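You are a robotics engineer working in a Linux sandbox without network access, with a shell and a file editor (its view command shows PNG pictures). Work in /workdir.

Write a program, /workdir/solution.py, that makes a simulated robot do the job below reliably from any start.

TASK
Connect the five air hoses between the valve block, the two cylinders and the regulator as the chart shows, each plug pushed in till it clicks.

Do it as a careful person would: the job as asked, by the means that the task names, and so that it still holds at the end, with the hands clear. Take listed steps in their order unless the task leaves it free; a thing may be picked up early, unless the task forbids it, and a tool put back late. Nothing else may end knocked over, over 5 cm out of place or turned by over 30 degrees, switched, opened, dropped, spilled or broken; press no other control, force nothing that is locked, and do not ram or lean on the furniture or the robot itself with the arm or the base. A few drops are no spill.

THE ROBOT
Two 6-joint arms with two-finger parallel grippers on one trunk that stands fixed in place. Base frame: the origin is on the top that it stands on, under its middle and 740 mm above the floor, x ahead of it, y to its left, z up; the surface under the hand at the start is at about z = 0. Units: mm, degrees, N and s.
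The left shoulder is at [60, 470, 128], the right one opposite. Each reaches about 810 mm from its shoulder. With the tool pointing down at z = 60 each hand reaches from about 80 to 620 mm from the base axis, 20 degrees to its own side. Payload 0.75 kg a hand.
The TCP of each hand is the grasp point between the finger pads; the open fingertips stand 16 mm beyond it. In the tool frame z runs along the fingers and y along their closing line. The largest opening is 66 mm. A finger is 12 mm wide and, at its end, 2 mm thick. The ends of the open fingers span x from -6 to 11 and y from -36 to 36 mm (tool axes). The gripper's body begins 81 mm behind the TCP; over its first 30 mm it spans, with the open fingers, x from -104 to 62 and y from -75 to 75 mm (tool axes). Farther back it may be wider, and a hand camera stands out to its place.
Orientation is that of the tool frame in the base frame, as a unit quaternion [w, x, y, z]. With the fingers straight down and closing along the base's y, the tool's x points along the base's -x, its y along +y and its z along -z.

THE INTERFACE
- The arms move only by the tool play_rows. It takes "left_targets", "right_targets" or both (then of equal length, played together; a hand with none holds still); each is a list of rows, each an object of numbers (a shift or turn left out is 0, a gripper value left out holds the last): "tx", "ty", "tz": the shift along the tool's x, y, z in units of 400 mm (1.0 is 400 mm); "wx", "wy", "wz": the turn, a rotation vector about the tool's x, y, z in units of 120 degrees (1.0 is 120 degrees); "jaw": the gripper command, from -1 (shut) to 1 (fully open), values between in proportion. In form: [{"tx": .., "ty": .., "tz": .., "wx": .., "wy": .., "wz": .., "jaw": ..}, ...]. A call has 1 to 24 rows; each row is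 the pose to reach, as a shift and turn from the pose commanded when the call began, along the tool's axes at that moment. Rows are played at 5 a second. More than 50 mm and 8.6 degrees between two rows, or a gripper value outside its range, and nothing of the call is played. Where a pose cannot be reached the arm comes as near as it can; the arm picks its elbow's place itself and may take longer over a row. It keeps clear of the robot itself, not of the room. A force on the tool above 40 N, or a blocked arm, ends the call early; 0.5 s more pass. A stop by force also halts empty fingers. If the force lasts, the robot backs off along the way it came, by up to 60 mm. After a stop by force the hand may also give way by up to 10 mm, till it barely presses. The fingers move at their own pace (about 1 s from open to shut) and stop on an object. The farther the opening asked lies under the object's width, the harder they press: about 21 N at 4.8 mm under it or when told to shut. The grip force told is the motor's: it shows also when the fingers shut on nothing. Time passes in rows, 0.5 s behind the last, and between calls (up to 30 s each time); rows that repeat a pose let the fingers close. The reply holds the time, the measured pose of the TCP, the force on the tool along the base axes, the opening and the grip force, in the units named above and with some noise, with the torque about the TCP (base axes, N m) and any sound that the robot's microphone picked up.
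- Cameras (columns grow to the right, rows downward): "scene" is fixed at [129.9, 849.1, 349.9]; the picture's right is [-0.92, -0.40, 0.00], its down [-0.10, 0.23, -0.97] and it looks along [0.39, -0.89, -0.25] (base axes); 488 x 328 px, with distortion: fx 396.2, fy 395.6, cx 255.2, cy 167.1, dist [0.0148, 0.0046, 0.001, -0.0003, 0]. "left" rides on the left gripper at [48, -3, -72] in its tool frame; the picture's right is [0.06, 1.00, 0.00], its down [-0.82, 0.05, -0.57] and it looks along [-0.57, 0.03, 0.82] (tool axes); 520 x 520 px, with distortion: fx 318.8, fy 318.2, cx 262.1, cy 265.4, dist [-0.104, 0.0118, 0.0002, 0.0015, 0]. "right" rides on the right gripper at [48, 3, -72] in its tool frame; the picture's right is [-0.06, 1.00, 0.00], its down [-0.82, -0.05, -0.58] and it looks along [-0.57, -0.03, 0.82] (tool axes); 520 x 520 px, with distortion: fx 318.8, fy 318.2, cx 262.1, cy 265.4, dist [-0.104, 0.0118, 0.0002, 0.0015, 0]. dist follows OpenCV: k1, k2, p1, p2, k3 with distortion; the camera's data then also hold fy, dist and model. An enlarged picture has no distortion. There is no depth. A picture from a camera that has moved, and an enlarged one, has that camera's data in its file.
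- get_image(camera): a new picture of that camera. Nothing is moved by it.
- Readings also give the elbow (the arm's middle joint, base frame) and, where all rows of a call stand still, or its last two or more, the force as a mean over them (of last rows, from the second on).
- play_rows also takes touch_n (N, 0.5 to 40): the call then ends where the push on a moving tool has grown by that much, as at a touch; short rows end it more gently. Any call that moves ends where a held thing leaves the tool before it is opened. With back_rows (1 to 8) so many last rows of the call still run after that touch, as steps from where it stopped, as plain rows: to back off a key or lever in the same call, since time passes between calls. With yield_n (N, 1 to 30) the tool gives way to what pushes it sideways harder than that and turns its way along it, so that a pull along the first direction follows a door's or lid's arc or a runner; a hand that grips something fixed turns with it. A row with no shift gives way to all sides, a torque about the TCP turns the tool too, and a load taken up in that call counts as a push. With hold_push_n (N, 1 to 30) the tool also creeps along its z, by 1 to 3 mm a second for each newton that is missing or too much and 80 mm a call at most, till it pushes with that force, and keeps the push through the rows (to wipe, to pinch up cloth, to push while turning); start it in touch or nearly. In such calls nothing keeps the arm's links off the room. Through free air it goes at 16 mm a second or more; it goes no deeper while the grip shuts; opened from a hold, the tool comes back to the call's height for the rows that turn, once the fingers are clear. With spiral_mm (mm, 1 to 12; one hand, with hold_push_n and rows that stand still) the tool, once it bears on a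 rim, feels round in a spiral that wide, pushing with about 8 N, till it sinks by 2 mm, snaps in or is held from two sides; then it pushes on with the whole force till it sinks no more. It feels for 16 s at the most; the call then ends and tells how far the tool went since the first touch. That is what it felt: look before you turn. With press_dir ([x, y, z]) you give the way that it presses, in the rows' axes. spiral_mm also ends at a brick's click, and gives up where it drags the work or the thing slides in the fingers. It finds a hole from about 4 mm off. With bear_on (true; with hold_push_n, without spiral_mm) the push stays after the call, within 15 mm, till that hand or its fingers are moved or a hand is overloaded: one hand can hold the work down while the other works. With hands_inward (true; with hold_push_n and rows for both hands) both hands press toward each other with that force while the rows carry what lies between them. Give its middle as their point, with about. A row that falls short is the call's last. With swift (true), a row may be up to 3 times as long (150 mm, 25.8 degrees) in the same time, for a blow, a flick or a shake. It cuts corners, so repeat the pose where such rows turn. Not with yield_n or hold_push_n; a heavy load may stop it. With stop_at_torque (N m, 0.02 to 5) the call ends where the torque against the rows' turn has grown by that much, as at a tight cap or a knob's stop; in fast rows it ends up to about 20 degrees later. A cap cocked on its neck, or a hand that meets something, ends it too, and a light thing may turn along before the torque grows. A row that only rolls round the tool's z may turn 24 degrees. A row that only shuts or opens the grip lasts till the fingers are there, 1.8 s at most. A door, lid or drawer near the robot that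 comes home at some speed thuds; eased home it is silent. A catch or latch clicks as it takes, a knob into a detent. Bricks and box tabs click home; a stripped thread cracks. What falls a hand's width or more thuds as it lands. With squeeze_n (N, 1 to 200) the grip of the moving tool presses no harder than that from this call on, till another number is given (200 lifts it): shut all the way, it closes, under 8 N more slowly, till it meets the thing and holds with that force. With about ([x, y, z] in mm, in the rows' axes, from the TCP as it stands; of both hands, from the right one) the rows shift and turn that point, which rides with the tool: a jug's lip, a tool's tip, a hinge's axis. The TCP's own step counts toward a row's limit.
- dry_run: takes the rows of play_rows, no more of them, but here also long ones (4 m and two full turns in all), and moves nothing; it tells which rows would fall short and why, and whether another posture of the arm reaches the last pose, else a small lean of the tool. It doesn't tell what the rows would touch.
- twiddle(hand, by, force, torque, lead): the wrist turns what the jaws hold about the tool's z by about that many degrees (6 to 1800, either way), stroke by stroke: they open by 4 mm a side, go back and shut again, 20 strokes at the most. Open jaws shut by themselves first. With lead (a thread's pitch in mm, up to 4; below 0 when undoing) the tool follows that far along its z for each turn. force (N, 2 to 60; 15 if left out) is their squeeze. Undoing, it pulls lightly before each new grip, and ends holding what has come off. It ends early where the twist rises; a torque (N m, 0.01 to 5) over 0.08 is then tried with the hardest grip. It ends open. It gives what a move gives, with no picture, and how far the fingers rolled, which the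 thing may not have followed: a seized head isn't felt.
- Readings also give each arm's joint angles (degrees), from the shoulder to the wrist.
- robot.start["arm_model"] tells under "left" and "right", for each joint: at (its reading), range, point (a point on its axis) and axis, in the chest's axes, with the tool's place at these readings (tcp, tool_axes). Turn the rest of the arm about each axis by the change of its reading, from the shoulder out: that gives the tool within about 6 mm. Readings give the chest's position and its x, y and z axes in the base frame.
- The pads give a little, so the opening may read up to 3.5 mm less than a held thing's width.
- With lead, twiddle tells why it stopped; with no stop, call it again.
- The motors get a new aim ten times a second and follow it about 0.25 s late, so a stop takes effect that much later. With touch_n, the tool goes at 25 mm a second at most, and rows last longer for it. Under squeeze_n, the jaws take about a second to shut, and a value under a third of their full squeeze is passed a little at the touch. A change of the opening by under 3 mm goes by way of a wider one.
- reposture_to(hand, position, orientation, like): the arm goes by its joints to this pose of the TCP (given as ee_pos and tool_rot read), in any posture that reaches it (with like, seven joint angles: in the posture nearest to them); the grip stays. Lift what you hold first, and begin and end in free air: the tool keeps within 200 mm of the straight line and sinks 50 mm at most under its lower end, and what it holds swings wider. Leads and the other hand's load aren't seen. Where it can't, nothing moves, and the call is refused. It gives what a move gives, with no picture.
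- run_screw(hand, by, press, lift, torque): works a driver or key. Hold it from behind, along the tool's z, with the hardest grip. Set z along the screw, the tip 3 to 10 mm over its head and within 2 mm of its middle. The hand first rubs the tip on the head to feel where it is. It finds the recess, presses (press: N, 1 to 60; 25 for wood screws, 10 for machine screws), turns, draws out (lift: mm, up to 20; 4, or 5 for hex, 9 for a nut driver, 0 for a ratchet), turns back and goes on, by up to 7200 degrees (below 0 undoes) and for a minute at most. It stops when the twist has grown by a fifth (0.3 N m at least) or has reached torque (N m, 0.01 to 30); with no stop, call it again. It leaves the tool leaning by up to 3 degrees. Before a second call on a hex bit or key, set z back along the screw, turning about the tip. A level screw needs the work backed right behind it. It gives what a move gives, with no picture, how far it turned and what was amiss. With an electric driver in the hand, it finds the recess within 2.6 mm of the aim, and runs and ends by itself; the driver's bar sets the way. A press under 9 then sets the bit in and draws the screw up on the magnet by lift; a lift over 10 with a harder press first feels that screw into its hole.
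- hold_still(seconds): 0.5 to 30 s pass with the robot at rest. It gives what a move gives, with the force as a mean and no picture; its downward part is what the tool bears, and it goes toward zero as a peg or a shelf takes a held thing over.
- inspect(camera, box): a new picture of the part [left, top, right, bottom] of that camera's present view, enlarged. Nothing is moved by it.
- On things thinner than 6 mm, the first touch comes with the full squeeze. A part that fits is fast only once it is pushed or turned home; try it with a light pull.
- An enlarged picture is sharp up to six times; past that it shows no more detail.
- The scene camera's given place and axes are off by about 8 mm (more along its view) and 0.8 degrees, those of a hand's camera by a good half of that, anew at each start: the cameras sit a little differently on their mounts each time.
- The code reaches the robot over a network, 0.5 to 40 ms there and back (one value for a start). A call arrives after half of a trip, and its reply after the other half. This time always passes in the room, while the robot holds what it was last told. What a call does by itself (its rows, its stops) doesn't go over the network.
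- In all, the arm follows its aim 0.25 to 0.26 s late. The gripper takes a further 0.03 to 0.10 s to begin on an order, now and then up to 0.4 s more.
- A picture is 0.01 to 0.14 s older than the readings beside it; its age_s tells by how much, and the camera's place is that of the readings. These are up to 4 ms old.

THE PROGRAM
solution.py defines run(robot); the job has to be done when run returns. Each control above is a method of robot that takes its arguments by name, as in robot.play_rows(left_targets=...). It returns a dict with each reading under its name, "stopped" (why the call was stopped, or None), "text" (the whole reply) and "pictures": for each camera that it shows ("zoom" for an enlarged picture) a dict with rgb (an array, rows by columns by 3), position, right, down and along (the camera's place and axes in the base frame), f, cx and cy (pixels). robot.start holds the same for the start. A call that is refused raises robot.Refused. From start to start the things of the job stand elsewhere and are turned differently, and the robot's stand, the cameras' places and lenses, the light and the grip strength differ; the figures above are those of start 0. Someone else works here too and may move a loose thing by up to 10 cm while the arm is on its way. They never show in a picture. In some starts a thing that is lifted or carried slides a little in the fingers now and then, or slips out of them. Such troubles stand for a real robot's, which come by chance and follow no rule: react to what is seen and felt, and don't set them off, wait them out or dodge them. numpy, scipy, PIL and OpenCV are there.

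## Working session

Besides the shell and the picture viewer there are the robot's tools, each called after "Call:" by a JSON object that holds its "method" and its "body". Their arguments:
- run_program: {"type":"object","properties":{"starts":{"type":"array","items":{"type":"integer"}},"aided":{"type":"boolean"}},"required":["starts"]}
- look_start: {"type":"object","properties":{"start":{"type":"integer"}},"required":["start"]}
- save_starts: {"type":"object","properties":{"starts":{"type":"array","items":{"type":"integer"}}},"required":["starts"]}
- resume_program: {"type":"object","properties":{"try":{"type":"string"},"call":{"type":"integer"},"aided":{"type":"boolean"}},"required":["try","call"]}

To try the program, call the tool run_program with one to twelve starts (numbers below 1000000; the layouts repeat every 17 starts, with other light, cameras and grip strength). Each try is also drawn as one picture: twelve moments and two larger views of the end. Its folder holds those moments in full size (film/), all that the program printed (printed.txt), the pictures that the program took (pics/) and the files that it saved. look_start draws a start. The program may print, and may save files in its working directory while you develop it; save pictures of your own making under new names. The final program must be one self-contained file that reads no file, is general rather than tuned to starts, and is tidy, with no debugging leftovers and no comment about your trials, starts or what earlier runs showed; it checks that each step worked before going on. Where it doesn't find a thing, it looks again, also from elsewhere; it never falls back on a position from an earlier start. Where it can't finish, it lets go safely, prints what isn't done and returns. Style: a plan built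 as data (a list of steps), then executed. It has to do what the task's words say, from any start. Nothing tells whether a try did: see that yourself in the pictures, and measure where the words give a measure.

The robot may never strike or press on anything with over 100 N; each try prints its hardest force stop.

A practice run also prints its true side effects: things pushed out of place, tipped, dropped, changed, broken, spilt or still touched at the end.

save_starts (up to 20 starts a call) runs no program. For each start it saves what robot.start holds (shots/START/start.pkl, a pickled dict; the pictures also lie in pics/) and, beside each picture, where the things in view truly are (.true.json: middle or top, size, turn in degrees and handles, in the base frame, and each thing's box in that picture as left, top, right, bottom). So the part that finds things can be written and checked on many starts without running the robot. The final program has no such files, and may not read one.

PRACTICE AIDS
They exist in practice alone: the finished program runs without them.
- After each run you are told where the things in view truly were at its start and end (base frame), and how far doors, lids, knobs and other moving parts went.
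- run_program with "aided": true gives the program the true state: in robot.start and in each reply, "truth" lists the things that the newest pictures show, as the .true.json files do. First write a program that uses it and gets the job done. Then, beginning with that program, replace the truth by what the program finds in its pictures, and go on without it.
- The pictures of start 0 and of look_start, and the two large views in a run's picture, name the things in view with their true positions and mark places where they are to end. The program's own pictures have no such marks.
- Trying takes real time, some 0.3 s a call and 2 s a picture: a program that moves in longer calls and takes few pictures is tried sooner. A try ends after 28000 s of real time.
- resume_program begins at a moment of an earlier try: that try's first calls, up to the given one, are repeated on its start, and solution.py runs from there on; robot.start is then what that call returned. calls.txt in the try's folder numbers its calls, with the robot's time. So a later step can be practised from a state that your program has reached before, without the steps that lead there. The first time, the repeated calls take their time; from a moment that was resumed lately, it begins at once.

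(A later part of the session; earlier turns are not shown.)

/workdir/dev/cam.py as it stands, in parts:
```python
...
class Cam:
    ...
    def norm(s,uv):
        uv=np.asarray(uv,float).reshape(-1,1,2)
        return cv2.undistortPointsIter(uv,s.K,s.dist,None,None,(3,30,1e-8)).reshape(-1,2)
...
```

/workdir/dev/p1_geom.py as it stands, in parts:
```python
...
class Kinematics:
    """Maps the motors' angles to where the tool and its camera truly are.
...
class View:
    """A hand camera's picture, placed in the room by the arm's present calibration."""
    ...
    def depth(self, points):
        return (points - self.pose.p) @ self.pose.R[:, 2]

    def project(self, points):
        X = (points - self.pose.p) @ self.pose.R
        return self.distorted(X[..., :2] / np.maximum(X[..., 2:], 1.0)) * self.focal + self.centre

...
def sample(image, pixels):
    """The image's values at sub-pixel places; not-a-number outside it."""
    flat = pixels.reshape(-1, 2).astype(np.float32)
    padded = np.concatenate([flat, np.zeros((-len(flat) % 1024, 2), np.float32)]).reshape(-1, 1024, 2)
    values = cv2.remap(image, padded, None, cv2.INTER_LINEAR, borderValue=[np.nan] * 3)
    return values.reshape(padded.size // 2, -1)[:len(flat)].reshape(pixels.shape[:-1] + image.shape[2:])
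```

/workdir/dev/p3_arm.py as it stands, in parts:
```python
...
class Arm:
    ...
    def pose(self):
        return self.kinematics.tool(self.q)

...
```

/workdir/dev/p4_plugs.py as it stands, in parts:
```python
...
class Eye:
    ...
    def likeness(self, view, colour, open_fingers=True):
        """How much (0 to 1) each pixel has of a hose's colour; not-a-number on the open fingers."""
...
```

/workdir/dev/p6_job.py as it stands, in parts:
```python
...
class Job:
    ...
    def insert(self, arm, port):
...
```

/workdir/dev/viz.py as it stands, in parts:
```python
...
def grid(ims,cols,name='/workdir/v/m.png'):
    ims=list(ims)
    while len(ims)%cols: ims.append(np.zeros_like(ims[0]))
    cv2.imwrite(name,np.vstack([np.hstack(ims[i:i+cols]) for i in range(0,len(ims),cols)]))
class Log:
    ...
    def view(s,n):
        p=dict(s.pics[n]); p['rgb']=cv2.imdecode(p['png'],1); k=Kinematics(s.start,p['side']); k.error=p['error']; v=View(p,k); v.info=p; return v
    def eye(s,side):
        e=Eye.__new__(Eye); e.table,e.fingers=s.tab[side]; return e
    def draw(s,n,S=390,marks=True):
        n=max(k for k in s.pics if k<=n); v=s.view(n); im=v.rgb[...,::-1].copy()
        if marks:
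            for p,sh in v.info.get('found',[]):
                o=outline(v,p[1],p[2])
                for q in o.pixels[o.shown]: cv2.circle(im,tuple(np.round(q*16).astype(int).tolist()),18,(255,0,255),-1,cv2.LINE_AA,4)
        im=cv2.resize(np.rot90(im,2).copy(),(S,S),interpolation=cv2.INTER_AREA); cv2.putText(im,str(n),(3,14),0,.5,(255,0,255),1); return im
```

```bash
cd /workdir; cat dev/lib.py dev/tracer.py dev/tr.sh dev/viz.py dev/show.py dev/t1.py dev/t2.py dev/t3.py; ls runs/013_start0 | head -20; ls shots | tr '\n' ' '; nproc; free -g
```

```text
import glob, pickle, time, os
for _f in sorted(glob.glob('/workdir/dev/p[0-9]_*.py')):
    exec(compile(open(_f).read(), _f, 'exec'))
np.set_printoptions(suppress=True, linewidth=200, precision=2)
class Rec:
    """wraps the robot and records every call"""
    def __init__(s, robot):
        s.robot = robot; s.start = robot.start; s.Refused = robot.Refused; s.log = [('start', {}, robot.start)]; s.truth = robot.start.get('truth')
    def __getattr__(s, name):
        def call(**kw):
            r = getattr(s.robot, name)(**kw)
            s.log.append((name, kw, r))
            if 'truth' in r: s.truth = r['truth']
            return r
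        return call
    def save(s, extra=None):
        pickle.dump((s.log, extra), open('log.pkl', 'wb'))
"""development wrapper: runs the job with tracing"""
import sys, traceback, functools
sys.path.insert(0,'/workdir/dev')
import lib
from lib import *
class Rec2:
    def __init__(s, robot):
        s.robot=robot; s.start=robot.start; s.Refused=robot.Refused; s.n=0; s.truth=robot.start.get('truth'); s.events=[]; s.last=robot.start; s.pics={}
    def __getattr__(s,name):
        def call(**kw):
            if len(s.pics)>260: raise RuntimeError('development limit')
            r=getattr(s.robot,name)(**kw); s.n+=1
            if 'truth' in r and r.get('pictures'): s.truth=r['truth']
            if name=='play_rows':
                s.last=r
                if r.get('heard') or r.get('stopped'): print(f'      [{s.n}] heard',r.get('heard'),'stopped',r.get('stopped'))
            if name in('get_image','inspect'):
                p=list(r['pictures'].values())[0]
                s.pics[s.n]=dict({k:v for k,v in p.items() if k!='rgb'},png=cv2.imencode('.png',p['rgb'])[1],side=kw['camera'],truth=r.get('truth'))
            return r
        return call
R=None; JOB=None
def f1(v): return np.round(np.asarray(v,float),1).tolist()
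def tplug(col,p):
    T=[t for t in (R.truth or []) if t['name']==col+' hose plug']
    if not T: return ''
    t=min(T,key=lambda t:np.linalg.norm(t['centre']-p)); return f"true {t['centre']} {wrap(t['yaw']+90):.0f} tilt {t['tilt']}"
def fp(p): return f"{p.colour} {f1(p.p)} {f1(angles_of(p.axis))}"
def wrapm(cls,name,after,before=None):
    f=getattr(cls,name)
    @functools.wraps(f)
    def g(*a,**k):
        if before: before(*a,**k)
        r=f(*a,**k); after(r,*a,**k); return r
    setattr(cls,name,g)
def st(a):
    t=a.target; return f"err {f1(a.pose.p-t.p)} {f1(np.degrees(to_rotvec(a.pose.R@t.R.T)))} F {f1(R.last[a.side+'_force'])} w {a.width}"
def look_after(v,a,box=None):
    v.n=R.n; R.pics[R.n].update(error=a.kinematics.error.copy(),bench=None if JOB.calibration.bench is None else JOB.calibration.bench.copy(),held=None if a.held is None else tuple(a.held))
wrapm(Arm,'look',look_after)
wrapm(Calibration,'begin',lambda r,c,v:print('calib share',round(r,2),c.bench,{s:(len(c.sightings[s]),len(v[s])) for s in v},*[f1(k.error) for k in c.kinematics.values()]))
wrapm(Job,'distance_to_ports',lambda r,j,a:print('  ahead',a.side,round(r)))
def piv(r,j,a,col):
    R.pics[R.n]['found']=[(tuple(p),s) for p,s in r[2]]; R.pics[R.n]['colour']=col
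    print(f'  [{R.n}] view {a.side}',' | '.join(f"{fp(p)} {s:.2f}" for p,s in r[2]))
wrapm(Job,'plugs_in_view',piv)
wrapm(Job,'choose',lambda r,*a:print(f' choose {fp(r[0])} -> {r[1]}',tplug(r[0].colour,r[0].p)))
def cg(r,j,p,port,cl):
    print(f'  grasp {r.arm.side} along {r.along} clutter',[int(100*cl.share(p.p+a*p.axis,p.axis,20,opening_for(a)+7)) for a in (-2,-21.5,-33,-46,-60)],'local',f1(j.bench.local(p.p)))
wrapm(Job,'choose_grasp',cg)
wrapm(Job,'aim_grasp',lambda r,j,g,p,s:print(f'  aimed {fp(r[1])}',tplug(p.colour,r[1].p),'pitch',round(np.degrees(np.arcsin(np.hypot(*r[0].pose.R[:2,2])))),'q',f1(np.degrees(g.arm.kinematics.joints(r[0].pose)))))
wrapm(Job,'lay_down',lambda r,j,a,p,c:print(f'  [{R.n}] laid down at {fp(p)}'))
_fs=lib.find_seated_plug
def fs(view,like,col,port,inw):
    d,s=_fs(view,like,col,port,inw); p=Plug(col,port+inw*(d-PLUG_TIP),inw); R.pics[view.n]['found']=[(tuple(p),s)]; R.pics[view.n]['colour']=col
    print(f'  [{R.n}] seated {col} depth {d:.1f} share {s:.2f}',tplug(col,p.p)); return d,s
lib.find_seated_plug=fs
def grip_b(a,o,rows=1):
    if o==0: print(f'  [{R.n}] before shut',st(a),'z',f1(a.pose.p[2]))
wrapm(Arm,'grip',lambda r,a,o,rows=1:o==0 and print(f'  [{R.n}] shut',st(a),R.last[a.side+'_finger_force']),grip_b)
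_fh=lib.find_held_plug
def fh(view,like,guess):
    p,s=_fh(view,like,guess); h=in_tool(view.tool,p); g=in_tool(view.tool,guess); R.pics[view.n]['found']=[(tuple(p),s)]; R.pics[view.n]['colour']=p.colour
    print(f'  [{R.n}] held {f1(h.p)} {np.degrees(np.arctan2(h.axis[2],-h.axis[0])):.1f} was {f1(g.p)} {np.degrees(np.arctan2(g.axis[2],-g.axis[0])):.1f} share {s:.2f} room {fp(p)}',tplug(p.colour,p.p)); return p,s
lib.find_held_plug=fh
wrapm(Job,'press',lambda r,j,a,p,ro,o,F:print(f'    [{R.n}] press {F} depth {j.depth_in(a,p):.1f}',st(a)))
ERR=[]
wrapm(Arm,'send',lambda r,a,aims:ERR.append(f1(a.pose.p-a.target.p)))
wrapm(Arm,'creep',lambda r,a,*k:print(f'    [{R.n}] crept',*ERR),lambda *a:ERR.clear())
wrapm(Job,'line_up',lambda r,j,a,p:print(f'  lined up {p} roll {r} elbow {np.degrees(a.q[2]):.0f} bench',j.calibration.bench))
_init=Job.__init__
def init(s,robot):
    global JOB; _init(s,robot); JOB=s
Job.__init__=init
def run(robot):
    global R
    R=Rec2(robot); t=time.process_time()
    out=sys.stdout; sys.stdout=open('trace.txt','w')
    try: lib.run(R)
    except Exception: traceback.print_exc(file=sys.stdout); traceback.print_exc(file=out)
    finally:
        sys.stdout.close(); sys.stdout=out; T=open('trace.txt').read()
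        print(T.strip().split('\n')[-1][:200],'| setbacks',T.count('Setback'),'tugs',T.count('laid down'),'line-ups',T.count('lined up'),'pops',T.count('heard pop'))
        tab={a.side:(a.eye.table,a.eye.fingers) for a in JOB.arms if a.eye}
        pickle.dump((robot.start,R.pics,tab),open('log.pkl','wb'))
        print('calls',R.n,'pics',len(R.pics),'time',R.last['time_s'],'cpu',round(time.process_time()-t))
#!/bin/bash
# compact trace
grep -v -E "crept|before shut|view |lined up|ahead" /workdir/runs/$1/trace.txt | python3 -c "
import sys,re
out=[]
for l in sys.stdin:
    l=l.rstrip()
    m=re.match(r'\s+\[(\d+)\] press ([\d.]+) depth ([-\d.]+)',l)
    if m: out[-1]+=f' {float(m[2]):.0f}:{m[3]}'; continue
    m=re.match(r'\s+\[(\d+)\] heard (\w+) stopped (.*)',l)
    if m: out[-1]+=f' [{m[1]}]{m[2].upper()}'+('' if m[3]=='None' else ' STOP '+m[3][:70]); continue
    m=re.match(r'\s+\[(\d+)\] shut .* w ([\d.]+)',l)
    if m: out[-1]+=f' [{m[1]}]w{m[2]}'; continue
    m=re.match(r'\s+\[(\d+)\] held (\[.*?\] [-\d.]+) was .* share ([\d.]+)',l)
    if m: out.append(f'   [{m[1]}] held {m[2]} s{m[3]}'); continue
    if 'seated' in l and float(l.split('share ')[1][:4])>.6 and float(l.split('depth ')[1].split()[0])>12: continue
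    if 'clicked' in l: out[-1]+=' OK'; continue
    if l.startswith('  grasp'): out[-1]+=' |'+l.split(' local')[0].replace('  grasp',''); continue
    if l.startswith('  aimed'): out[-1]+=' p'+l.split('pitch ')[1].split()[0]; continue
    if l.startswith(' choose'): l=re.sub(r'\.\d','',l).replace(' tilt 90','').replace(' choose ','')
    if l.startswith('calib'): l=l[:60]
    out.append(l[:150])
print('\n'.join(out))"
from lib import *
def load004(s):
    log=pickle.load(open(f'/workdir/runs/004_start{s}/log.pkl','rb')); err,bench=pickle.load(open('/workdir/dev/cal004.pkl','rb'))[s]
    st=log[0]['r']; kin={k:Kinematics(st,k) for k in SIDES}
    for k in kin: kin[k].error=err[k]
    views={k:[View(e['r']['pictures'][k],kin[k]) for e in log if e['kind']=='pic' and e['cam']==k] for k in SIDES}
    return st,views,bench
def crop(view,like,plug,half=32,S=260,ferrule=False,label=''):
    c=view.project(plug.p); r=half*view.focal[0]/view.depth(plug.p); k=S/(2*r)
    M=np.array([[-k,0,S/2+k*c[0]],[0,-k,S/2+k*c[1]]])
    a=cv2.warpAffine(view.rgb[...,::-1],M,(S,S),flags=cv2.INTER_CUBIC); b=cv2.cvtColor(cv2.warpAffine((np.clip(np.nan_to_num(like,nan=.2)/1.3,0,1)*255).astype(np.uint8),M,(S,S)),cv2.COLOR_GRAY2BGR)
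    o=outline(view,plug.p,plug.axis); px=o.pixels[o.shown]; e,_,f,_=find_edges(like,o,1.0)
    for im in (a,b):
        for p in px: cv2.circle(im,tuple(np.round((M@[*p,1])*16).astype(int).tolist()),20,(255,0,255),-1,cv2.LINE_AA,4)
    for p in e[f]: cv2.circle(b,tuple(np.round((M@[*p,1])*16).astype(int).tolist()),20,(0,200,0),-1,cv2.LINE_AA,4)
    cv2.putText(a,label,(2,12),0,0.42,(255,255,0),1)
    return np.vstack([a,b])
def grid(ims,cols,name='/workdir/v/m.png'):
    ims=list(ims)
    while len(ims)%cols: ims.append(np.zeros_like(ims[0]))
    cv2.imwrite(name,np.vstack([np.hstack(ims[i:i+cols]) for i in range(0,len(ims),cols)]))
class Log:
    def __init__(s,run):
        f=glob.glob(f'/workdir/runs/{run}*/log.pkl')[0]; s.start,s.pics,s.tab=pickle.load(open(f,'rb'))
    def view(s,n):
        p=dict(s.pics[n]); p['rgb']=cv2.imdecode(p['png'],1); k=Kinematics(s.start,p['side']); k.error=p['error']; v=View(p,k); v.info=p; return v
    def eye(s,side):
        e=Eye.__new__(Eye); e.table,e.fingers=s.tab[side]; return e
    def draw(s,n,S=390,marks=True):
        n=max(k for k in s.pics if k<=n); v=s.view(n); im=v.rgb[...,::-1].copy()
        if marks:
            for p,sh in v.info.get('found',[]):
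                o=outline(v,p[1],p[2])
                for q in o.pixels[o.shown]: cv2.circle(im,tuple(np.round(q*16).astype(int).tolist()),18,(255,0,255),-1,cv2.LINE_AA,4)
        im=cv2.resize(np.rot90(im,2).copy(),(S,S),interpolation=cv2.INTER_AREA); cv2.putText(im,str(n),(3,14),0,.5,(255,0,255),1); return im
import sys; sys.path.insert(0,'/workdir/dev')
from viz import *
# show.py cols size run:n,n,n run:n,n
ims=[]
for a in sys.argv[3:]:
    r,ns=a.split(':'); L=Log(r); ims+=[L.draw(int(n),int(sys.argv[2])) for n in ns.split(',')]
grid(ims,int(sys.argv[1]))
import sys; sys.path.insert(0,'/workdir/dev')
from viz import *
bad=[];miss=[]
for s in (0,1,2):
    st,views,bench=load004(s)
    T=[t for t in st['truth'] if 'plug' in t['name']]
    for t in T: t['d']=heading(t['yaw']+90); t['c']=np.array(t['centre'])-1.5*t['d']
    t0=time.time(); n=0; R=[]
    for k in SIDES:
        eye=Eye(views[k])
        for vi,v in list(enumerate(views[k]))[:30]:
            n+=1
            for col in CHART:
                like=eye.likeness(v,col)
                R.append((k,vi,v,col,like,find_plugs(v,like,col,lambda P:(P[:,0]<bench[0]+5)&(P[:,0]>150)&(abs(P[:,1])<550))))
    dt=(time.time()-t0)/n
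    pairs=[(p.p,min([t for t in T if t['name'].startswith(r[3])],key=lambda t:np.linalg.norm(t['c']-p.p))['c']) for r in R for p,sh in r[5] if sh>.8]
    A=np.array([p[0][:2] for p in pairs]); B=np.array([p[1][:2] for p in pairs])
    M,_=cv2.estimateAffinePartial2D(B,A,ransacReprojThreshold=3); dy=np.degrees(np.arctan2(M[1,0],M[0,0]))
    for t in T: t['c'][:2]=M@[*t['c'][:2],1]; t['c'][2]=8.5
    errs={c:[] for c in CHART}
    for k,vi,v,col,like,F in R:
        own=[t for t in T if t['name'].startswith(col)]; hit=set()
        for p,sh in F:
            t=min(own,key=lambda t:np.linalg.norm(t['c']-p.p)); d=t['d']; c=t['c']
            e=np.r_[(p.p-c)@d,(p.p-c)@np.cross(UP,d),p.p[2]-8.5,wrap(yaw_of(p.axis)-t['yaw']-90-dy),angles_of(p.axis)[1],sh]
            if np.abs(e[:3]).max()>3.5 or abs(e[3])>8: bad.append((sh,crop(v,like,p,S=130,label=f'{s}{k[0]}{vi} {sh:.2f} {np.abs(e[:3]).max():.0f}')))
            else: errs[col].append(e); hit.add(id(t))
        for t in own:
            px=v.project(t['c']+np.array([[0,0,0],[24,0,0],[-24,0,0],[0,12,0],[0,-12,0]]))
            if id(t) not in hit and np.isfinite(sample(like,px)).all() and 0<v.depth(t['c'])<350: miss.append(crop(v,like,Plug(col,t['c'],t['d']),S=130,label=f'M{s}{k[0]}{vi}'))
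    print('start',s,'time/view',dt)
    for c,e in errs.items(): print('  ',c,len(e),'mean',np.mean(e,0),'sd',np.std(e,0))
print('bad',len(bad),'miss',len(miss)); bad.sort(key=lambda b:-b[0]); print(np.histogram([b[0] for b in bad],[.3,.4,.5,.6,.7,.8,1])[0]); grid([b[1] for b in bad[:24]]+miss[:12],12)
"""offline test of the in-hand fit"""
import sys; from viz import *; import lib
def cases(runs):
    for r in runs:
        L=Log(r)
        for n,p in sorted(L.pics.items()):
            if p.get('held') is not None and p['f']>500 and p.get('truth'):
                v=L.view(n); col=p['held'][0]; c=v.tool.p+v.tool.R@[1,0,12]
                T=[t for t in p['truth'] if t['name']==col+' hose plug']
                if not T: continue
                t=min(T,key=lambda t:np.linalg.norm(t['centre']-c))
                yield r,n,L,v,col,in_tool(v.tool,Plug(col,np.array(t['centre'],float),direction(t['yaw']+90.,t['tilt']-90.))),Plug(*p['held'])
def ang(h): return np.degrees(np.arctan2(h.axis[2],-h.axis[0]))
if __name__=='__main__':
    rng=np.random.default_rng(0); ims=[]; E={}
    for r,n,L,v,col,true,was in cases(sys.argv[1].split(',')):
        if len(sys.argv)>2 and col not in sys.argv[2]: continue
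        a=np.radians(ang(true)+rng.uniform(-8,8)); g=Plug(col,true.p+rng.uniform(-4,4,3)*[1,0,1],np.array([-np.cos(a),0,np.sin(a)]))
        t=time.time(); p,s=find_held_plug(v,L.eye(v.info['side']),in_room(v.tool,g)); h=in_tool(v.tool,p)
        tr=in_room(v.tool,true); e=p.p+26*p.axis-tr.p-26*tr.axis
        E.setdefault((r,col),[]).append(np.r_[e,ang(h)-ang(true),s,n])
        v.info['found']=[(tuple(p),s)]; L.pics[n]['found']=v.info['found']; ims.append(L.draw(n,230))
    for k,e in E.items():
        e=np.array(e); m=np.median(e[:,:5],0); bad=(np.abs(e[:,:3]-m[:3]).max(1)>2.2)
        print(k,len(e),'median',m,'sd',e[~bad,:4].std(0),'minshare',e[:,4].min().round(2),'bad',e[bad][:,[5,0,2,3,4]].round(1).tolist()[:8])
    grid(ims[:24],6)
"""line-up errors against the truth"""
import sys,re; from t2 import *
for r in sys.argv[1].split(','):
    L=Log(r); T=open(glob.glob(f'/workdir/runs/{r}*/trace.txt')[0]).read(); rows=[]
    y0=[float(x) for x in sys.argv[2].split(',')] if len(sys.argv)>2 else None
    for _,n,L,v,col,true,was in cases([r]):
        b=v.info['bench']; P=port_places(b); p=Plug(*v.info['found'][0][0]); tip=p.p+26*p.axis; k=np.linalg.norm(P-tip,axis=1).argmin()
        yb=round((b[1]-45)/50)*50+45; tr=in_room(v.tool,true); e=(tr.p+26*tr.axis-[0,yb+list(PORT_ROW.values())[k],45])-(tip-P[k])
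        w=L.view(n-1); miss=None
        for h in find_holes(w.rgb):
            ray=unit(w.rays(h.pixel)); w.kinematics.error=v.info['error']; w.place(); ray=unit(w.rays(h.pixel))
            hit=w.pose.p+ray*((P[k]-w.pose.p)@heading(b[2]))/(ray@heading(b[2]))
            if np.linalg.norm(hit-P[k])<6: miss=(hit-P[k])[1:]
        m=re.search(rf'\[{n}\] held.*?crept.*?(\[[^\]]*\])\n.*?press 12.0 depth ([-\d.]+)',T,re.S)
        rows.append(f"{n} {list(PORT_ROW)[k]} true-cal {e[1]:.1f},{e[2]:.1f} hole {'-' if miss is None else '%.1f,%.1f'%tuple(miss)} heldy {in_tool(v.tool,p).p[1]:.1f} end {m[1] if m else ''} d {m[2] if m else ''}")
    print(r); print('\n'.join(rows))
calls.txt
film
film.png
log.pkl
pics
printed.txt
solution.py
trace.txt
0 1 10 11 12 13 14 15 16 17 18 19 2 20 21 22 23 24 25 26 27 28 29 3 30 31 32 33 34 35 36 4 5 6 7 8 9 2
               total        used        free      shared  buff/cache   available
Mem:               3           0           3           0           0           3
Swap:              0           0           0
```

View /workdir/runs/013_start15/film.png

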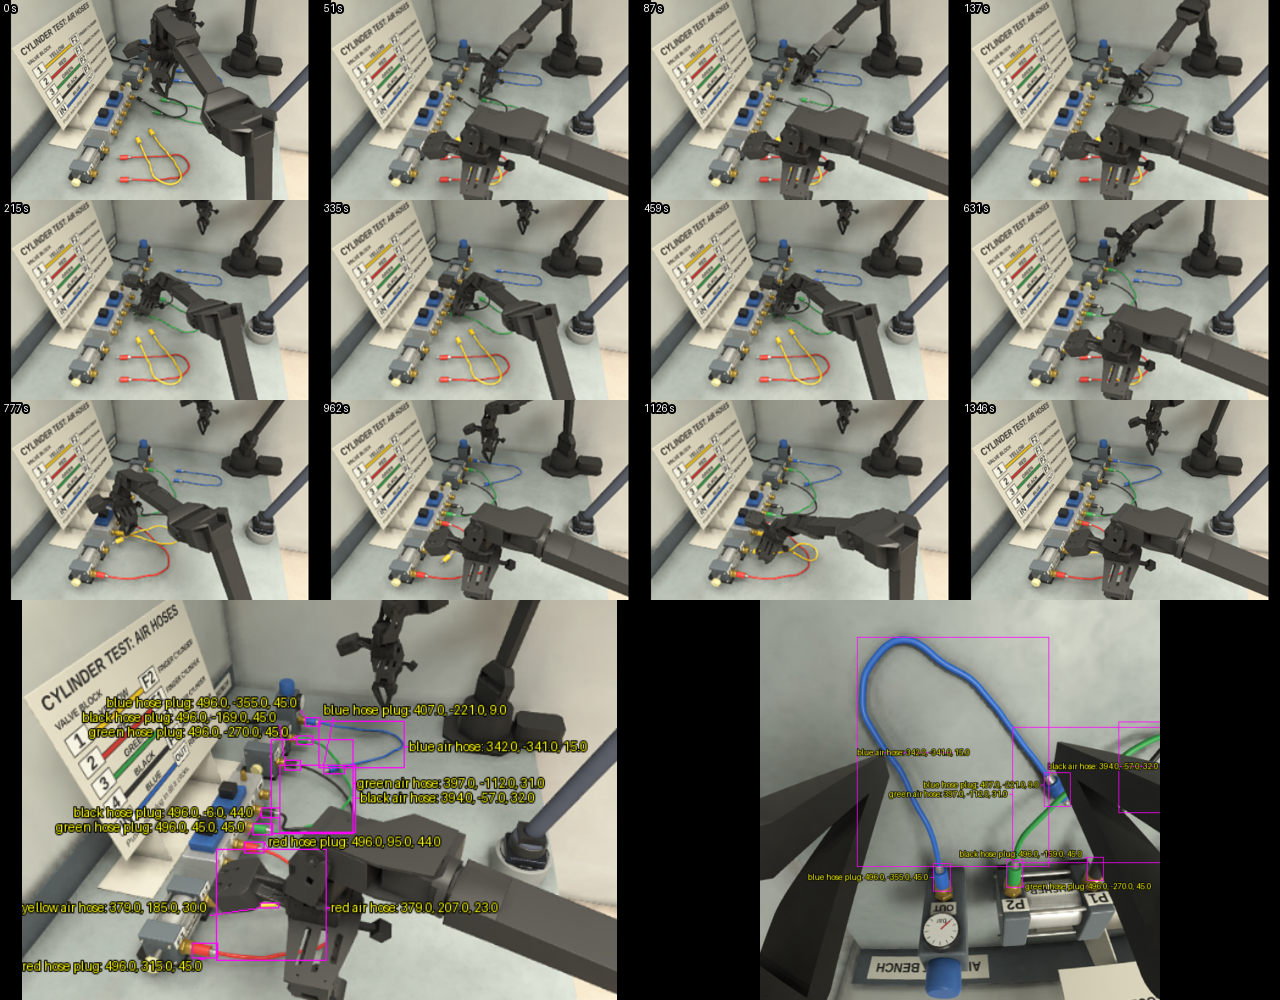

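```bash
cd /workdir; ls shots/0 shots/0/pics runs/013_start15/film; dev/tr.sh 013_start15 | cut -c1-170 | head -90
```

```text
runs/013_start15/film:
00_0s.png
01_51s.png
02_87s.png
03_137s.png
04_215s.png
05_335s.png
06_459s.png
07_631s.png
08_777s.png
09_962s.png
10_1126s.png
11_1346s.png

shots/0:
pics
start.pkl

shots/0/pics:
000_left.json
000_left.png
000_left.true.json
000_right.json
000_right.png
000_right.true.json
000_scene.json
000_scene.png
000_scene.true.json
calib share 0.92 [508.84  48.34   0.51] {'left': (22, 8), 'r
black [462, -160, 8] [-28, -0] -> P1 true [460, -164, 8] -29 | right along -2.0 clutter [0, 0, 0, 0, 0] p30 [57]w15.8
   [62] held [-0.1, 0.6, 13.2] 28.6 s0.98 6:3.9 12:7.4 17:9.0 22:9.8 [75]SNAP 27:13.9 12:13.9 OK
black [499, -83, 8] [1, 0] -> 4 true [499, -86, 9] -7 tilt 91
Setback with the black hose: no arm can take the black plug
black [500, -82, 8] [-4, -0] -> 4 true [499, -86, 9] -7 tilt 91 | right along -33.0 clutter [2, 0, 0, 0, 0] p30 [98]w4.7
  [103] laid down at black [441.3, -79.6, 10.5] [-0.6, 0.0]
black [453, -62, 8] [17, -0] -> 4 true [452, -66, 9] 17 | right along -2.0 clutter [0, 0, 0, 0, 0] p30 [116]w15.6
   [121] held [0.5, 0.6, 13.3] 29.4 s0.95 6:4.6 12:8.3 17:10.1 22:11.3 [131]SNAP 27:14.4 12:14.5 OK
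green [403, -21, 8] [-3, 0] -> 3 true [403, -24, 9] -5 | left along -2.0 clutter [5, 12, 16, 17, 15] p30 [151]w15.5
   [156] held [1.0, 0.0, 13.7] 29.3 s0.75 6:-14.5 12:-13.6
   [171] held [0.8, 0.1, 14.0] 29.4 s0.95 6:-1.8 12:0.4
   [186] held [0.8, 0.0, 14.0] 29.0 s0.89 6:-2.1 12:-1.2
   [201] held [1.0, 0.0, 13.9] 29.2 s0.91 6:-1.0 12:0.2
   [216] held [1.0, -0.1, 13.8] 29.0 s0.86 6:-1.0 12:-0.2
   [231] held [1.0, -0.1, 13.8] 29.0 s0.91 6:0.1 12:0.8
Setback with the green hose: the plug does not click into port 3
  [248] laid down at green [428.8, 47.9, 10.5] [0.7, 0.0]
green [432, 49, 8] [-0, -0] -> 3 true [432, 46, 9] -1 | left along -2.0 clutter [0, 0, 0, 0, 0] p30 [262]w15.5
   [267] held [0.8, -0.1, 13.3] 29.2 s0.86 6:0.2 12:0.5
   [282] held [0.8, -0.1, 13.3] 29.2 s0.80 6:-0.5 12:-0.2
   [297] held [0.8, -0.1, 13.4] 29.2 s0.82 6:-0.6 12:0.1
   [312] held [0.7, -0.1, 13.5] 29.1 s0.80 6:-1.3 12:0.4
   [327] held [0.7, -0.1, 13.5] 29.1 s0.77 6:-1.8 12:0.0
   [342] held [0.7, -0.1, 13.5] 29.0 s0.80 6:0.3 12:1.3
Setback with the green hose: the plug does not click into port 3
  [359] laid down at green [428.8, 47.6, 10.5] [0.8, -0.0]
green [434, 50, 8] [0, -0] -> 3 true [434, 48, 9] 0 | left along -2.0 clutter [0, 0, 0, 0, 0] p30 [375]w15.6
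   [380] held [-0.5, -0.1, 13.1] 28.9 s0.77 6:-0.4 12:0.3
   [395] held [-0.7, -0.0, 13.4] 28.7 s0.75 6:0.6 12:2.2
   [410] held [-0.4, -0.1, 12.8] 28.8 s0.73 6:-0.1 12:1.2
   [425] held [-0.4, -0.1, 12.9] 28.8 s0.75 6:-1.1 12:-0.0
   [440] held [-0.5, -0.1, 13.1] 28.8 s0.73 6:-2.3 12:0.3
   [455] held [-0.5, -0.1, 13.1] 28.6 s0.75 6:1.4 12:1.6
Setback with the green hose: the plug does not click into port 3
  [472] laid down at green [428.8, 47.0, 10.5] [0.5, -0.0]
green [432, 52, 8] [1, -0] -> 3 true [432, 50, 9] 1 | left along -2.0 clutter [0, 0, 0, 0, 0] p30 [486]w15.5
   [491] held [3.0, -0.1, 13.1] 29.1 s1.00 6:4.5 12:7.6 17:9.2 22:11.2 [504]SNAP 27:13.7 12:13.8 OK
green [411, -108, 8] [-37, -0] -> P2 true [409, -111, 9] -38 | right along -2.0 clutter [0, 0, 0, 0, 0] p30 [524]w15.6
   [529] held [0.4, 0.8, 13.6] 29.1 s0.73 6:4.9 12:8.5 17:11.0 [540]SNAP 22:13.8 12:13.8 OK
red [430, 297, 8] [14, 0] -> F1 true [433, 295, 9] 13 | left along -2.0 clutter [0, 0, 0, 0, 0] p30 [562]w15.3
   [567] held [0.3, -0.2, 12.7] 29.4 s1.00 6:4.3 12:7.5 17:9.7 [576]SNAP 22:13.1 12:14.3 OK
red [476, 208, 8] [1, -0] -> 2 true [478, 205, 9] 2 | left along -2.0 clutter [0, 0, 0, 0, 5] p30 [596]w15.6
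   [601] held [0.8, -0.1, 14.0] 29.5 s0.98 6:4.9 12:7.8 17:9.5 [610]SNAP 22:13.8 12:13.9 OK
yellow [327, 92, 8] [-66, 0] -> 1 true [326, 90, 11] 110 tilt 100 | left along -2.0 clutter [2, 10, 9, 11, 10] p25 [631]w15.6
   [636] held [0.5, -0.1, 13.9] 15.7 s0.98 6:5.5 12:8.6 17:10.5 [645]SNAP 22:14.7 12:14.8 OK
yellow [531, 193, 8] [44, 0] -> F2 true [490, 176, 45] -137 tilt 84
Setback with the yellow hose: the yellow plug is not where it was seen
yellow [499, 174, 8] [44, 0] -> F2 true [490, 176, 45] -137 tilt 84
Setback with the yellow hose: the yellow plug is not where it was seen
yellow [510, 182, 8] [44, 0] -> F2 true [490, 176, 45] -137 tilt 84
Setback with the yellow hose: the yellow plug is not where it was seen
yellow [511, 182, 8] [44, 0] -> F2 true [490, 176, 45] -137 tilt 84 | left along -60.0 clutter [7, 7, 7, 16, 22]
Setback with the yellow hose: the yellow plug is not where it was seen
yellow [510, 181, 8] [44, 0] -> F2 true [490, 176, 45] -137 tilt 84 | left along -60.0 clutter [5, 2, 6, 12, 12] p31 [685]w2.7
  [690] laid down at yellow [441.6, 186.5, 10.5] [8.4, 0.0]
yellow [462, 195, 8] [59, -0] -> F2 true [461, 193, 11] -121 tilt 74 | left along -33.0 clutter [0, 0, 0, 8, 16] p26 [706]w4.7
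  [711] laid down at yellow [437.8, 194.2, 10.5] [13.2, 0.0]
blue [375, -342, 8] [1, 0] -> OUT true [371, -345, 9] 2 | right along -2.0 clutter [0, 2, 6, 5, 4] p31 [728]w15.3
   [733] held [1.6, 0.8, 15.5] 29.1 s0.89 6:6.2 12:8.2 17:11.4 [744]SNAP 22:13.8 12:13.9 OK [767]NONE STOP stopped in row 8 (right hand): the arm was blocked (upper arm o
Setback with the blue hose: stopped in row 8 (right hand): the arm was blocked (upper arm on something outside); the commanded pose is now the measure [784]NONE STOP stop
Setback with the blue hose: stopped in row 8 (right hand): the arm was blocked (upper arm on something outside); the commanded pose is now the measure [803]NONE STOP stop
Setback with the blue hose: stopped in row 8 (right hand): the arm was blocked (upper arm on something outside); the commanded pose is now the measure [822]NONE STOP stop
Setback with the blue hose: stopped in row 8 (right hand): the arm was blocked (upper arm on something outside); the commanded pose is now the measure [841]NONE STOP stop
Setback with the blue hose: stopped in row 8 (right hand): the arm was blocked (upper arm on something outside); the commanded pose is now the measure [858]NONE STOP stop
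Setback with the blue hose: stopped in row 8 (right hand): the arm was blocked (upper arm on something outside); the commanded pose is now the measure
  [863] seated yellow depth 11.7 share 0.68 true [495.0, 145.0, 44.0] -180 tilt 92
yellow [452, 222, 8] [58, -0] -> F2 true [453, 220, 10] -122 tilt 81 | left along -2.0 clutter [0, 0, 0, 0, 0] p30 [892]w15.9
   [897] held [1.6, -0.2, 13.0] 39.2 s0.82 6:7.0 12:9.0 17:11.5 [910]SNAP 22:14.3 12:14.3 OK [934]NONE STOP stopped in row 8 (right hand): the arm was blocked (upper arm 
Setback with the blue hose: stopped in row 8 (right hand): the arm was blocked (upper arm on something outside); the commanded pose is now the measure [953]NONE STOP stop
Setback with the blue hose: stopped in row 8 (right hand): the arm was blocked (upper arm on something outside); the commanded pose is now the measure [970]NONE STOP stop
Setback with the blue hose: stopped in row 8 (right hand): the arm was blocked (upper arm on something outside); the commanded pose is now the measure [989]NONE STOP stop
Setback with the blue hose: stopped in row 7 (right hand): the arm was blocked (upper arm on something outside); the commanded pose is now the measure [1004]NONE STOP sto
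Setback with the blue hose: stopped in row 12 (right hand): the arm was blocked (upper arm on something outside); the commanded pose is now the measur [1021]NONE STOP sto
Setback with the blue hose: stopped in row 8 (right hand): the arm was blocked (upper arm on something outside); the commanded pose is now the measure [1038]NONE STOP sto
Setback with the blue hose: stopped in row 7 (right hand): the arm was blocked (upper arm on something outside); the commanded pose is now the measure
Traceback (most recent call last):
  File "/workdir/dev/tracer.py", line 79, in run
    try: lib.run(R)
         ~~~~~~~^^^
  File "/workdir/dev/p6_job.py", line 380, in run
    step(job, *arguments)
    ~~~~^^^^^^^^^^^^^^^^^
  File "/workdir/dev/p6_job.py", line 308, in connect
    self.connect_next(colour)
    ~~~~~~~~~~~~~~~~~^^^^^^^^
  File "/workdir/dev/p6_job.py", line 279, in connect_next
    plug, port = self.choose(colour)
                 ~~~~~~~~~~~^^^^^^^^
  File "/workdir/dev/tracer.py", line 34, in g
```

```bash
cd /workdir; cat > dev/top.py <<'E'
import sys; sys.path.insert(0,'/workdir/dev')
from viz import *
def top(views,x0=110,x1=560,y0=-520,y1=420,k=0.66):
    X,Y=np.meshgrid(np.arange(x1,x0,-1/k),np.arange(y1,y0,-1/k),indexing='ij'); P=np.dstack([X,Y,0*X+4])
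    out=np.zeros(X.shape+(3,),np.float32); best=np.full(X.shape,1e9)
    for v,m in views:
        px=v.project(P); im=sample(v.rgb.astype(np.float32),px); d=np.linalg.norm(P-v.pose.p,axis=2)+1e4*(np.nan_to_num(sample(m.astype(np.float32),px))>0)
        ok=np.isfinite(im).all(2)&(d<best)&(v.depth(P)>30); out[ok]=im[ok]; best[ok]=d[ok]
    return out[...,::-1].astype(np.uint8).copy()
if __name__=='__main__':
    S=[pickle.load(open(f'/workdir/shots/{s}/start.pkl','rb')) for s in range(17)]
    M={k:cv2.dilate((np.percentile([st['pictures'][k]['rgb'].max(2) for st in S],75,axis=0)<80).astype(np.uint8),np.ones((9,9))) for k in SIDES}
    ims=[]
    for s in map(int,sys.argv[1].split(',')):
        st=S[s]; im=top([(View(st['pictures'][k],Kinematics(st,k)),M[k]) for k in SIDES]); cv2.putText(im,str(s),(3,18),0,.7,(255,0,255),2); ims.append(im)
    grid(ims,3)
E
python3 dev/top.py 0,1,2,3,4,5,6,7,8,9,10,11,12,13,14,15,16
```

```text
(no output)
```

View /workdir/v/m.png

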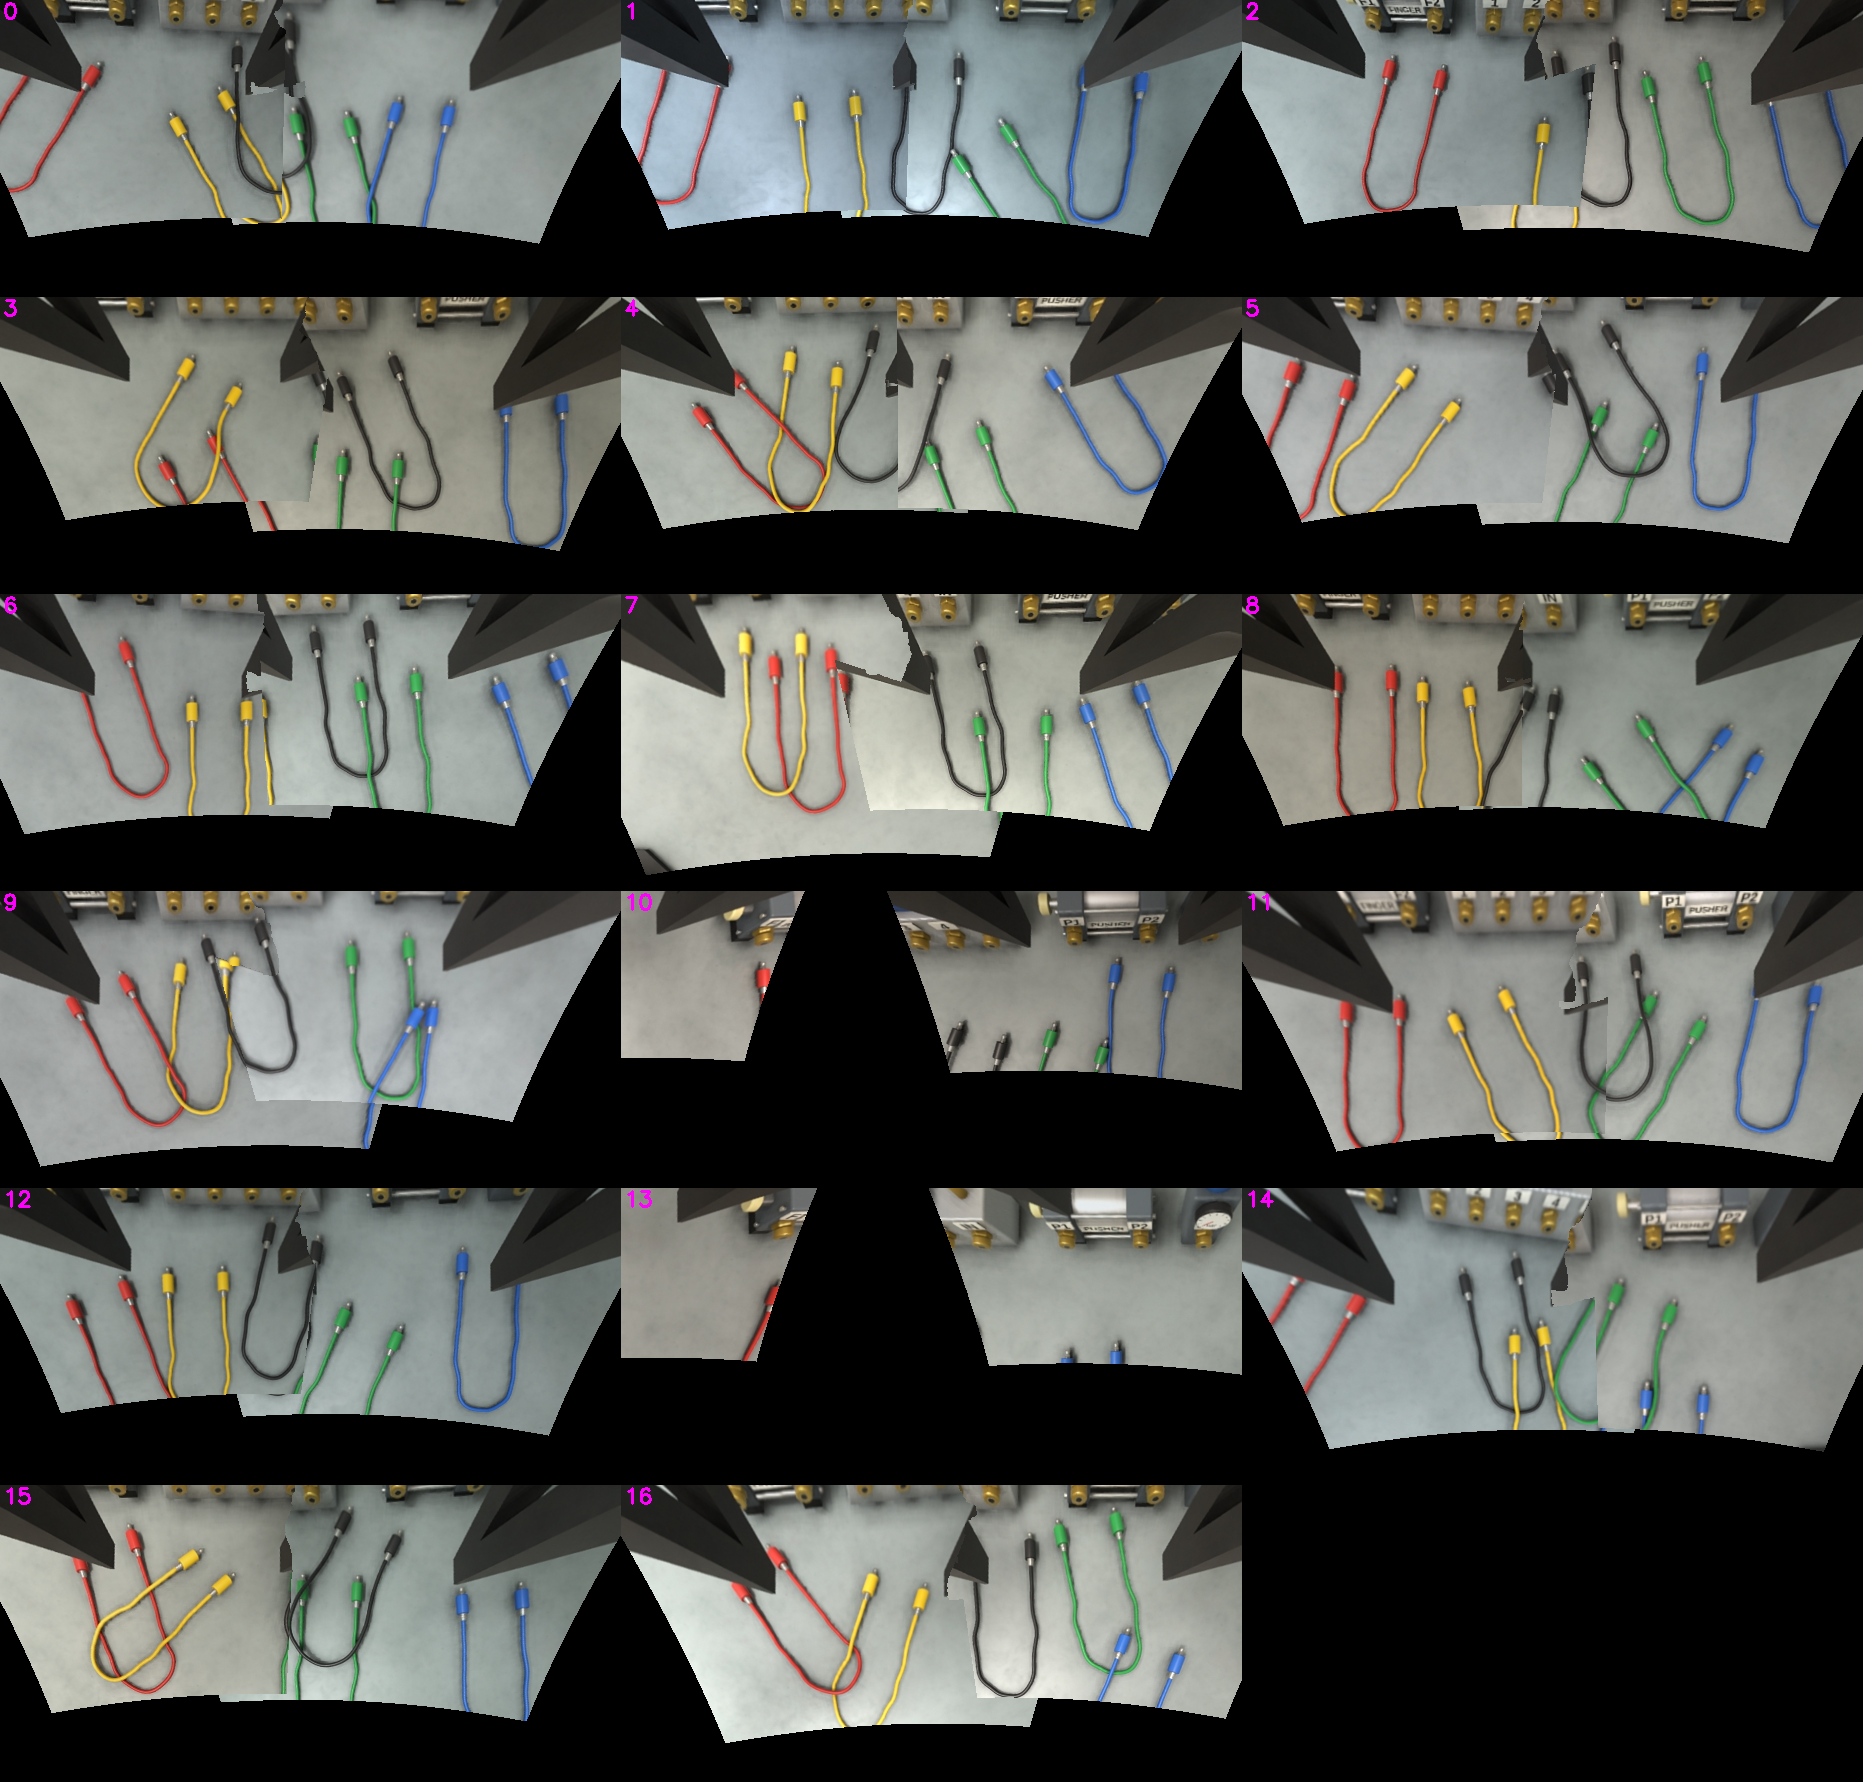

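```bash
cd /workdir; mkdir -p dev/old/v13; cp dev/p[1-6]_*.py dev/old/v13/; cat > dev/t4.py <<'E'
import sys; sys.path.insert(0,'/workdir/dev')
from viz import *
ims=[];b=[]
for a in sys.argv[1:]:
    r,ns=a.split(':'); L=Log(r)
    for n in map(int,ns.split(',')):
        n=max(k for k in L.pics if k<=n and L.pics[k]['f']<500); v=L.view(n); e=L.eye(v.info['side']); like=e.likeness(v,'black')
        ims.append(L.draw(n,400,False)); b.append(cv2.resize(cv2.cvtColor((np.clip(np.nan_to_num(np.rot90(like,2),nan=.15)/1.3,0,1)*255).astype(np.uint8),cv2.COLOR_GRAY2BGR),(400,400)))
grid(ims+b,len(ims))
E
python3 dev/t4.py 013_start15:140,145,760 013_start13:400; grep -n "view " runs/013_start15/trace.txt | sed -n '8,14p;48,58p' | cut -c1-200
```

```text
31:  [89] view right black [499.8, -83.6, 8.4] [-5.2, -0.1] 0.68
33:  [91] view right black [500.6, -82.2, 8.6] [-5.7, 0.3] 0.93
39:  [105] view right black [453.9, -62.9, 8.3] [17.6, -0.2] 0.84
41:  [107] view right black [453.3, -63.0, 8.1] [17.8, -0.4] 0.82
43:  [109] view right black [453.1, -64.2, 8.1] [17.4, -0.0] 0.91
59:  [139] view right green [403.6, -21.8, 8.3] [-3.9, 0.0] 1.00 | green [396.9, -105.2, 8.2] [-4.6, 0.1] 1.00
61:  [141] view right green [403.3, -21.6, 8.0] [-3.9, -0.2] 1.00 | green [396.6, -105.0, 7.9] [-5.2, -0.1] 1.00
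298:  [671] view left yellow [510.8, 181.7, 8.7] [44.4, 0.1] 0.64
300:  [673] view left yellow [506.9, 183.6, 8.7] [39.8, 0.1] 0.36
302:  [675] view left 
308:  [692] view left yellow [462.0, 195.6, 8.3] [59.7, -0.2] 0.84
310:  [694] view left yellow [461.3, 196.2, 8.4] [54.4, -0.1] 0.75
312:  [696] view left 
313:  [698] view left 
319:  [714] view right blue [371.4, -258.8, 8.2] [2.4, 0.1] 1.00 | blue [375.1, -342.3, 8.1] [1.7, 0.1] 1.00
321:  [716] view right blue [374.4, -343.3, 8.1] [2.7, -0.1] 1.00 | blue [370.5, -259.8, 8.2] [3.1, -0.1] 0.97
323:  [718] view right blue [374.1, -343.0, 8.5] [2.8, -0.1] 1.00 | blue [370.1, -259.5, 8.4] [3.1, -0.1] 0.95
338:  [752] view right 
```

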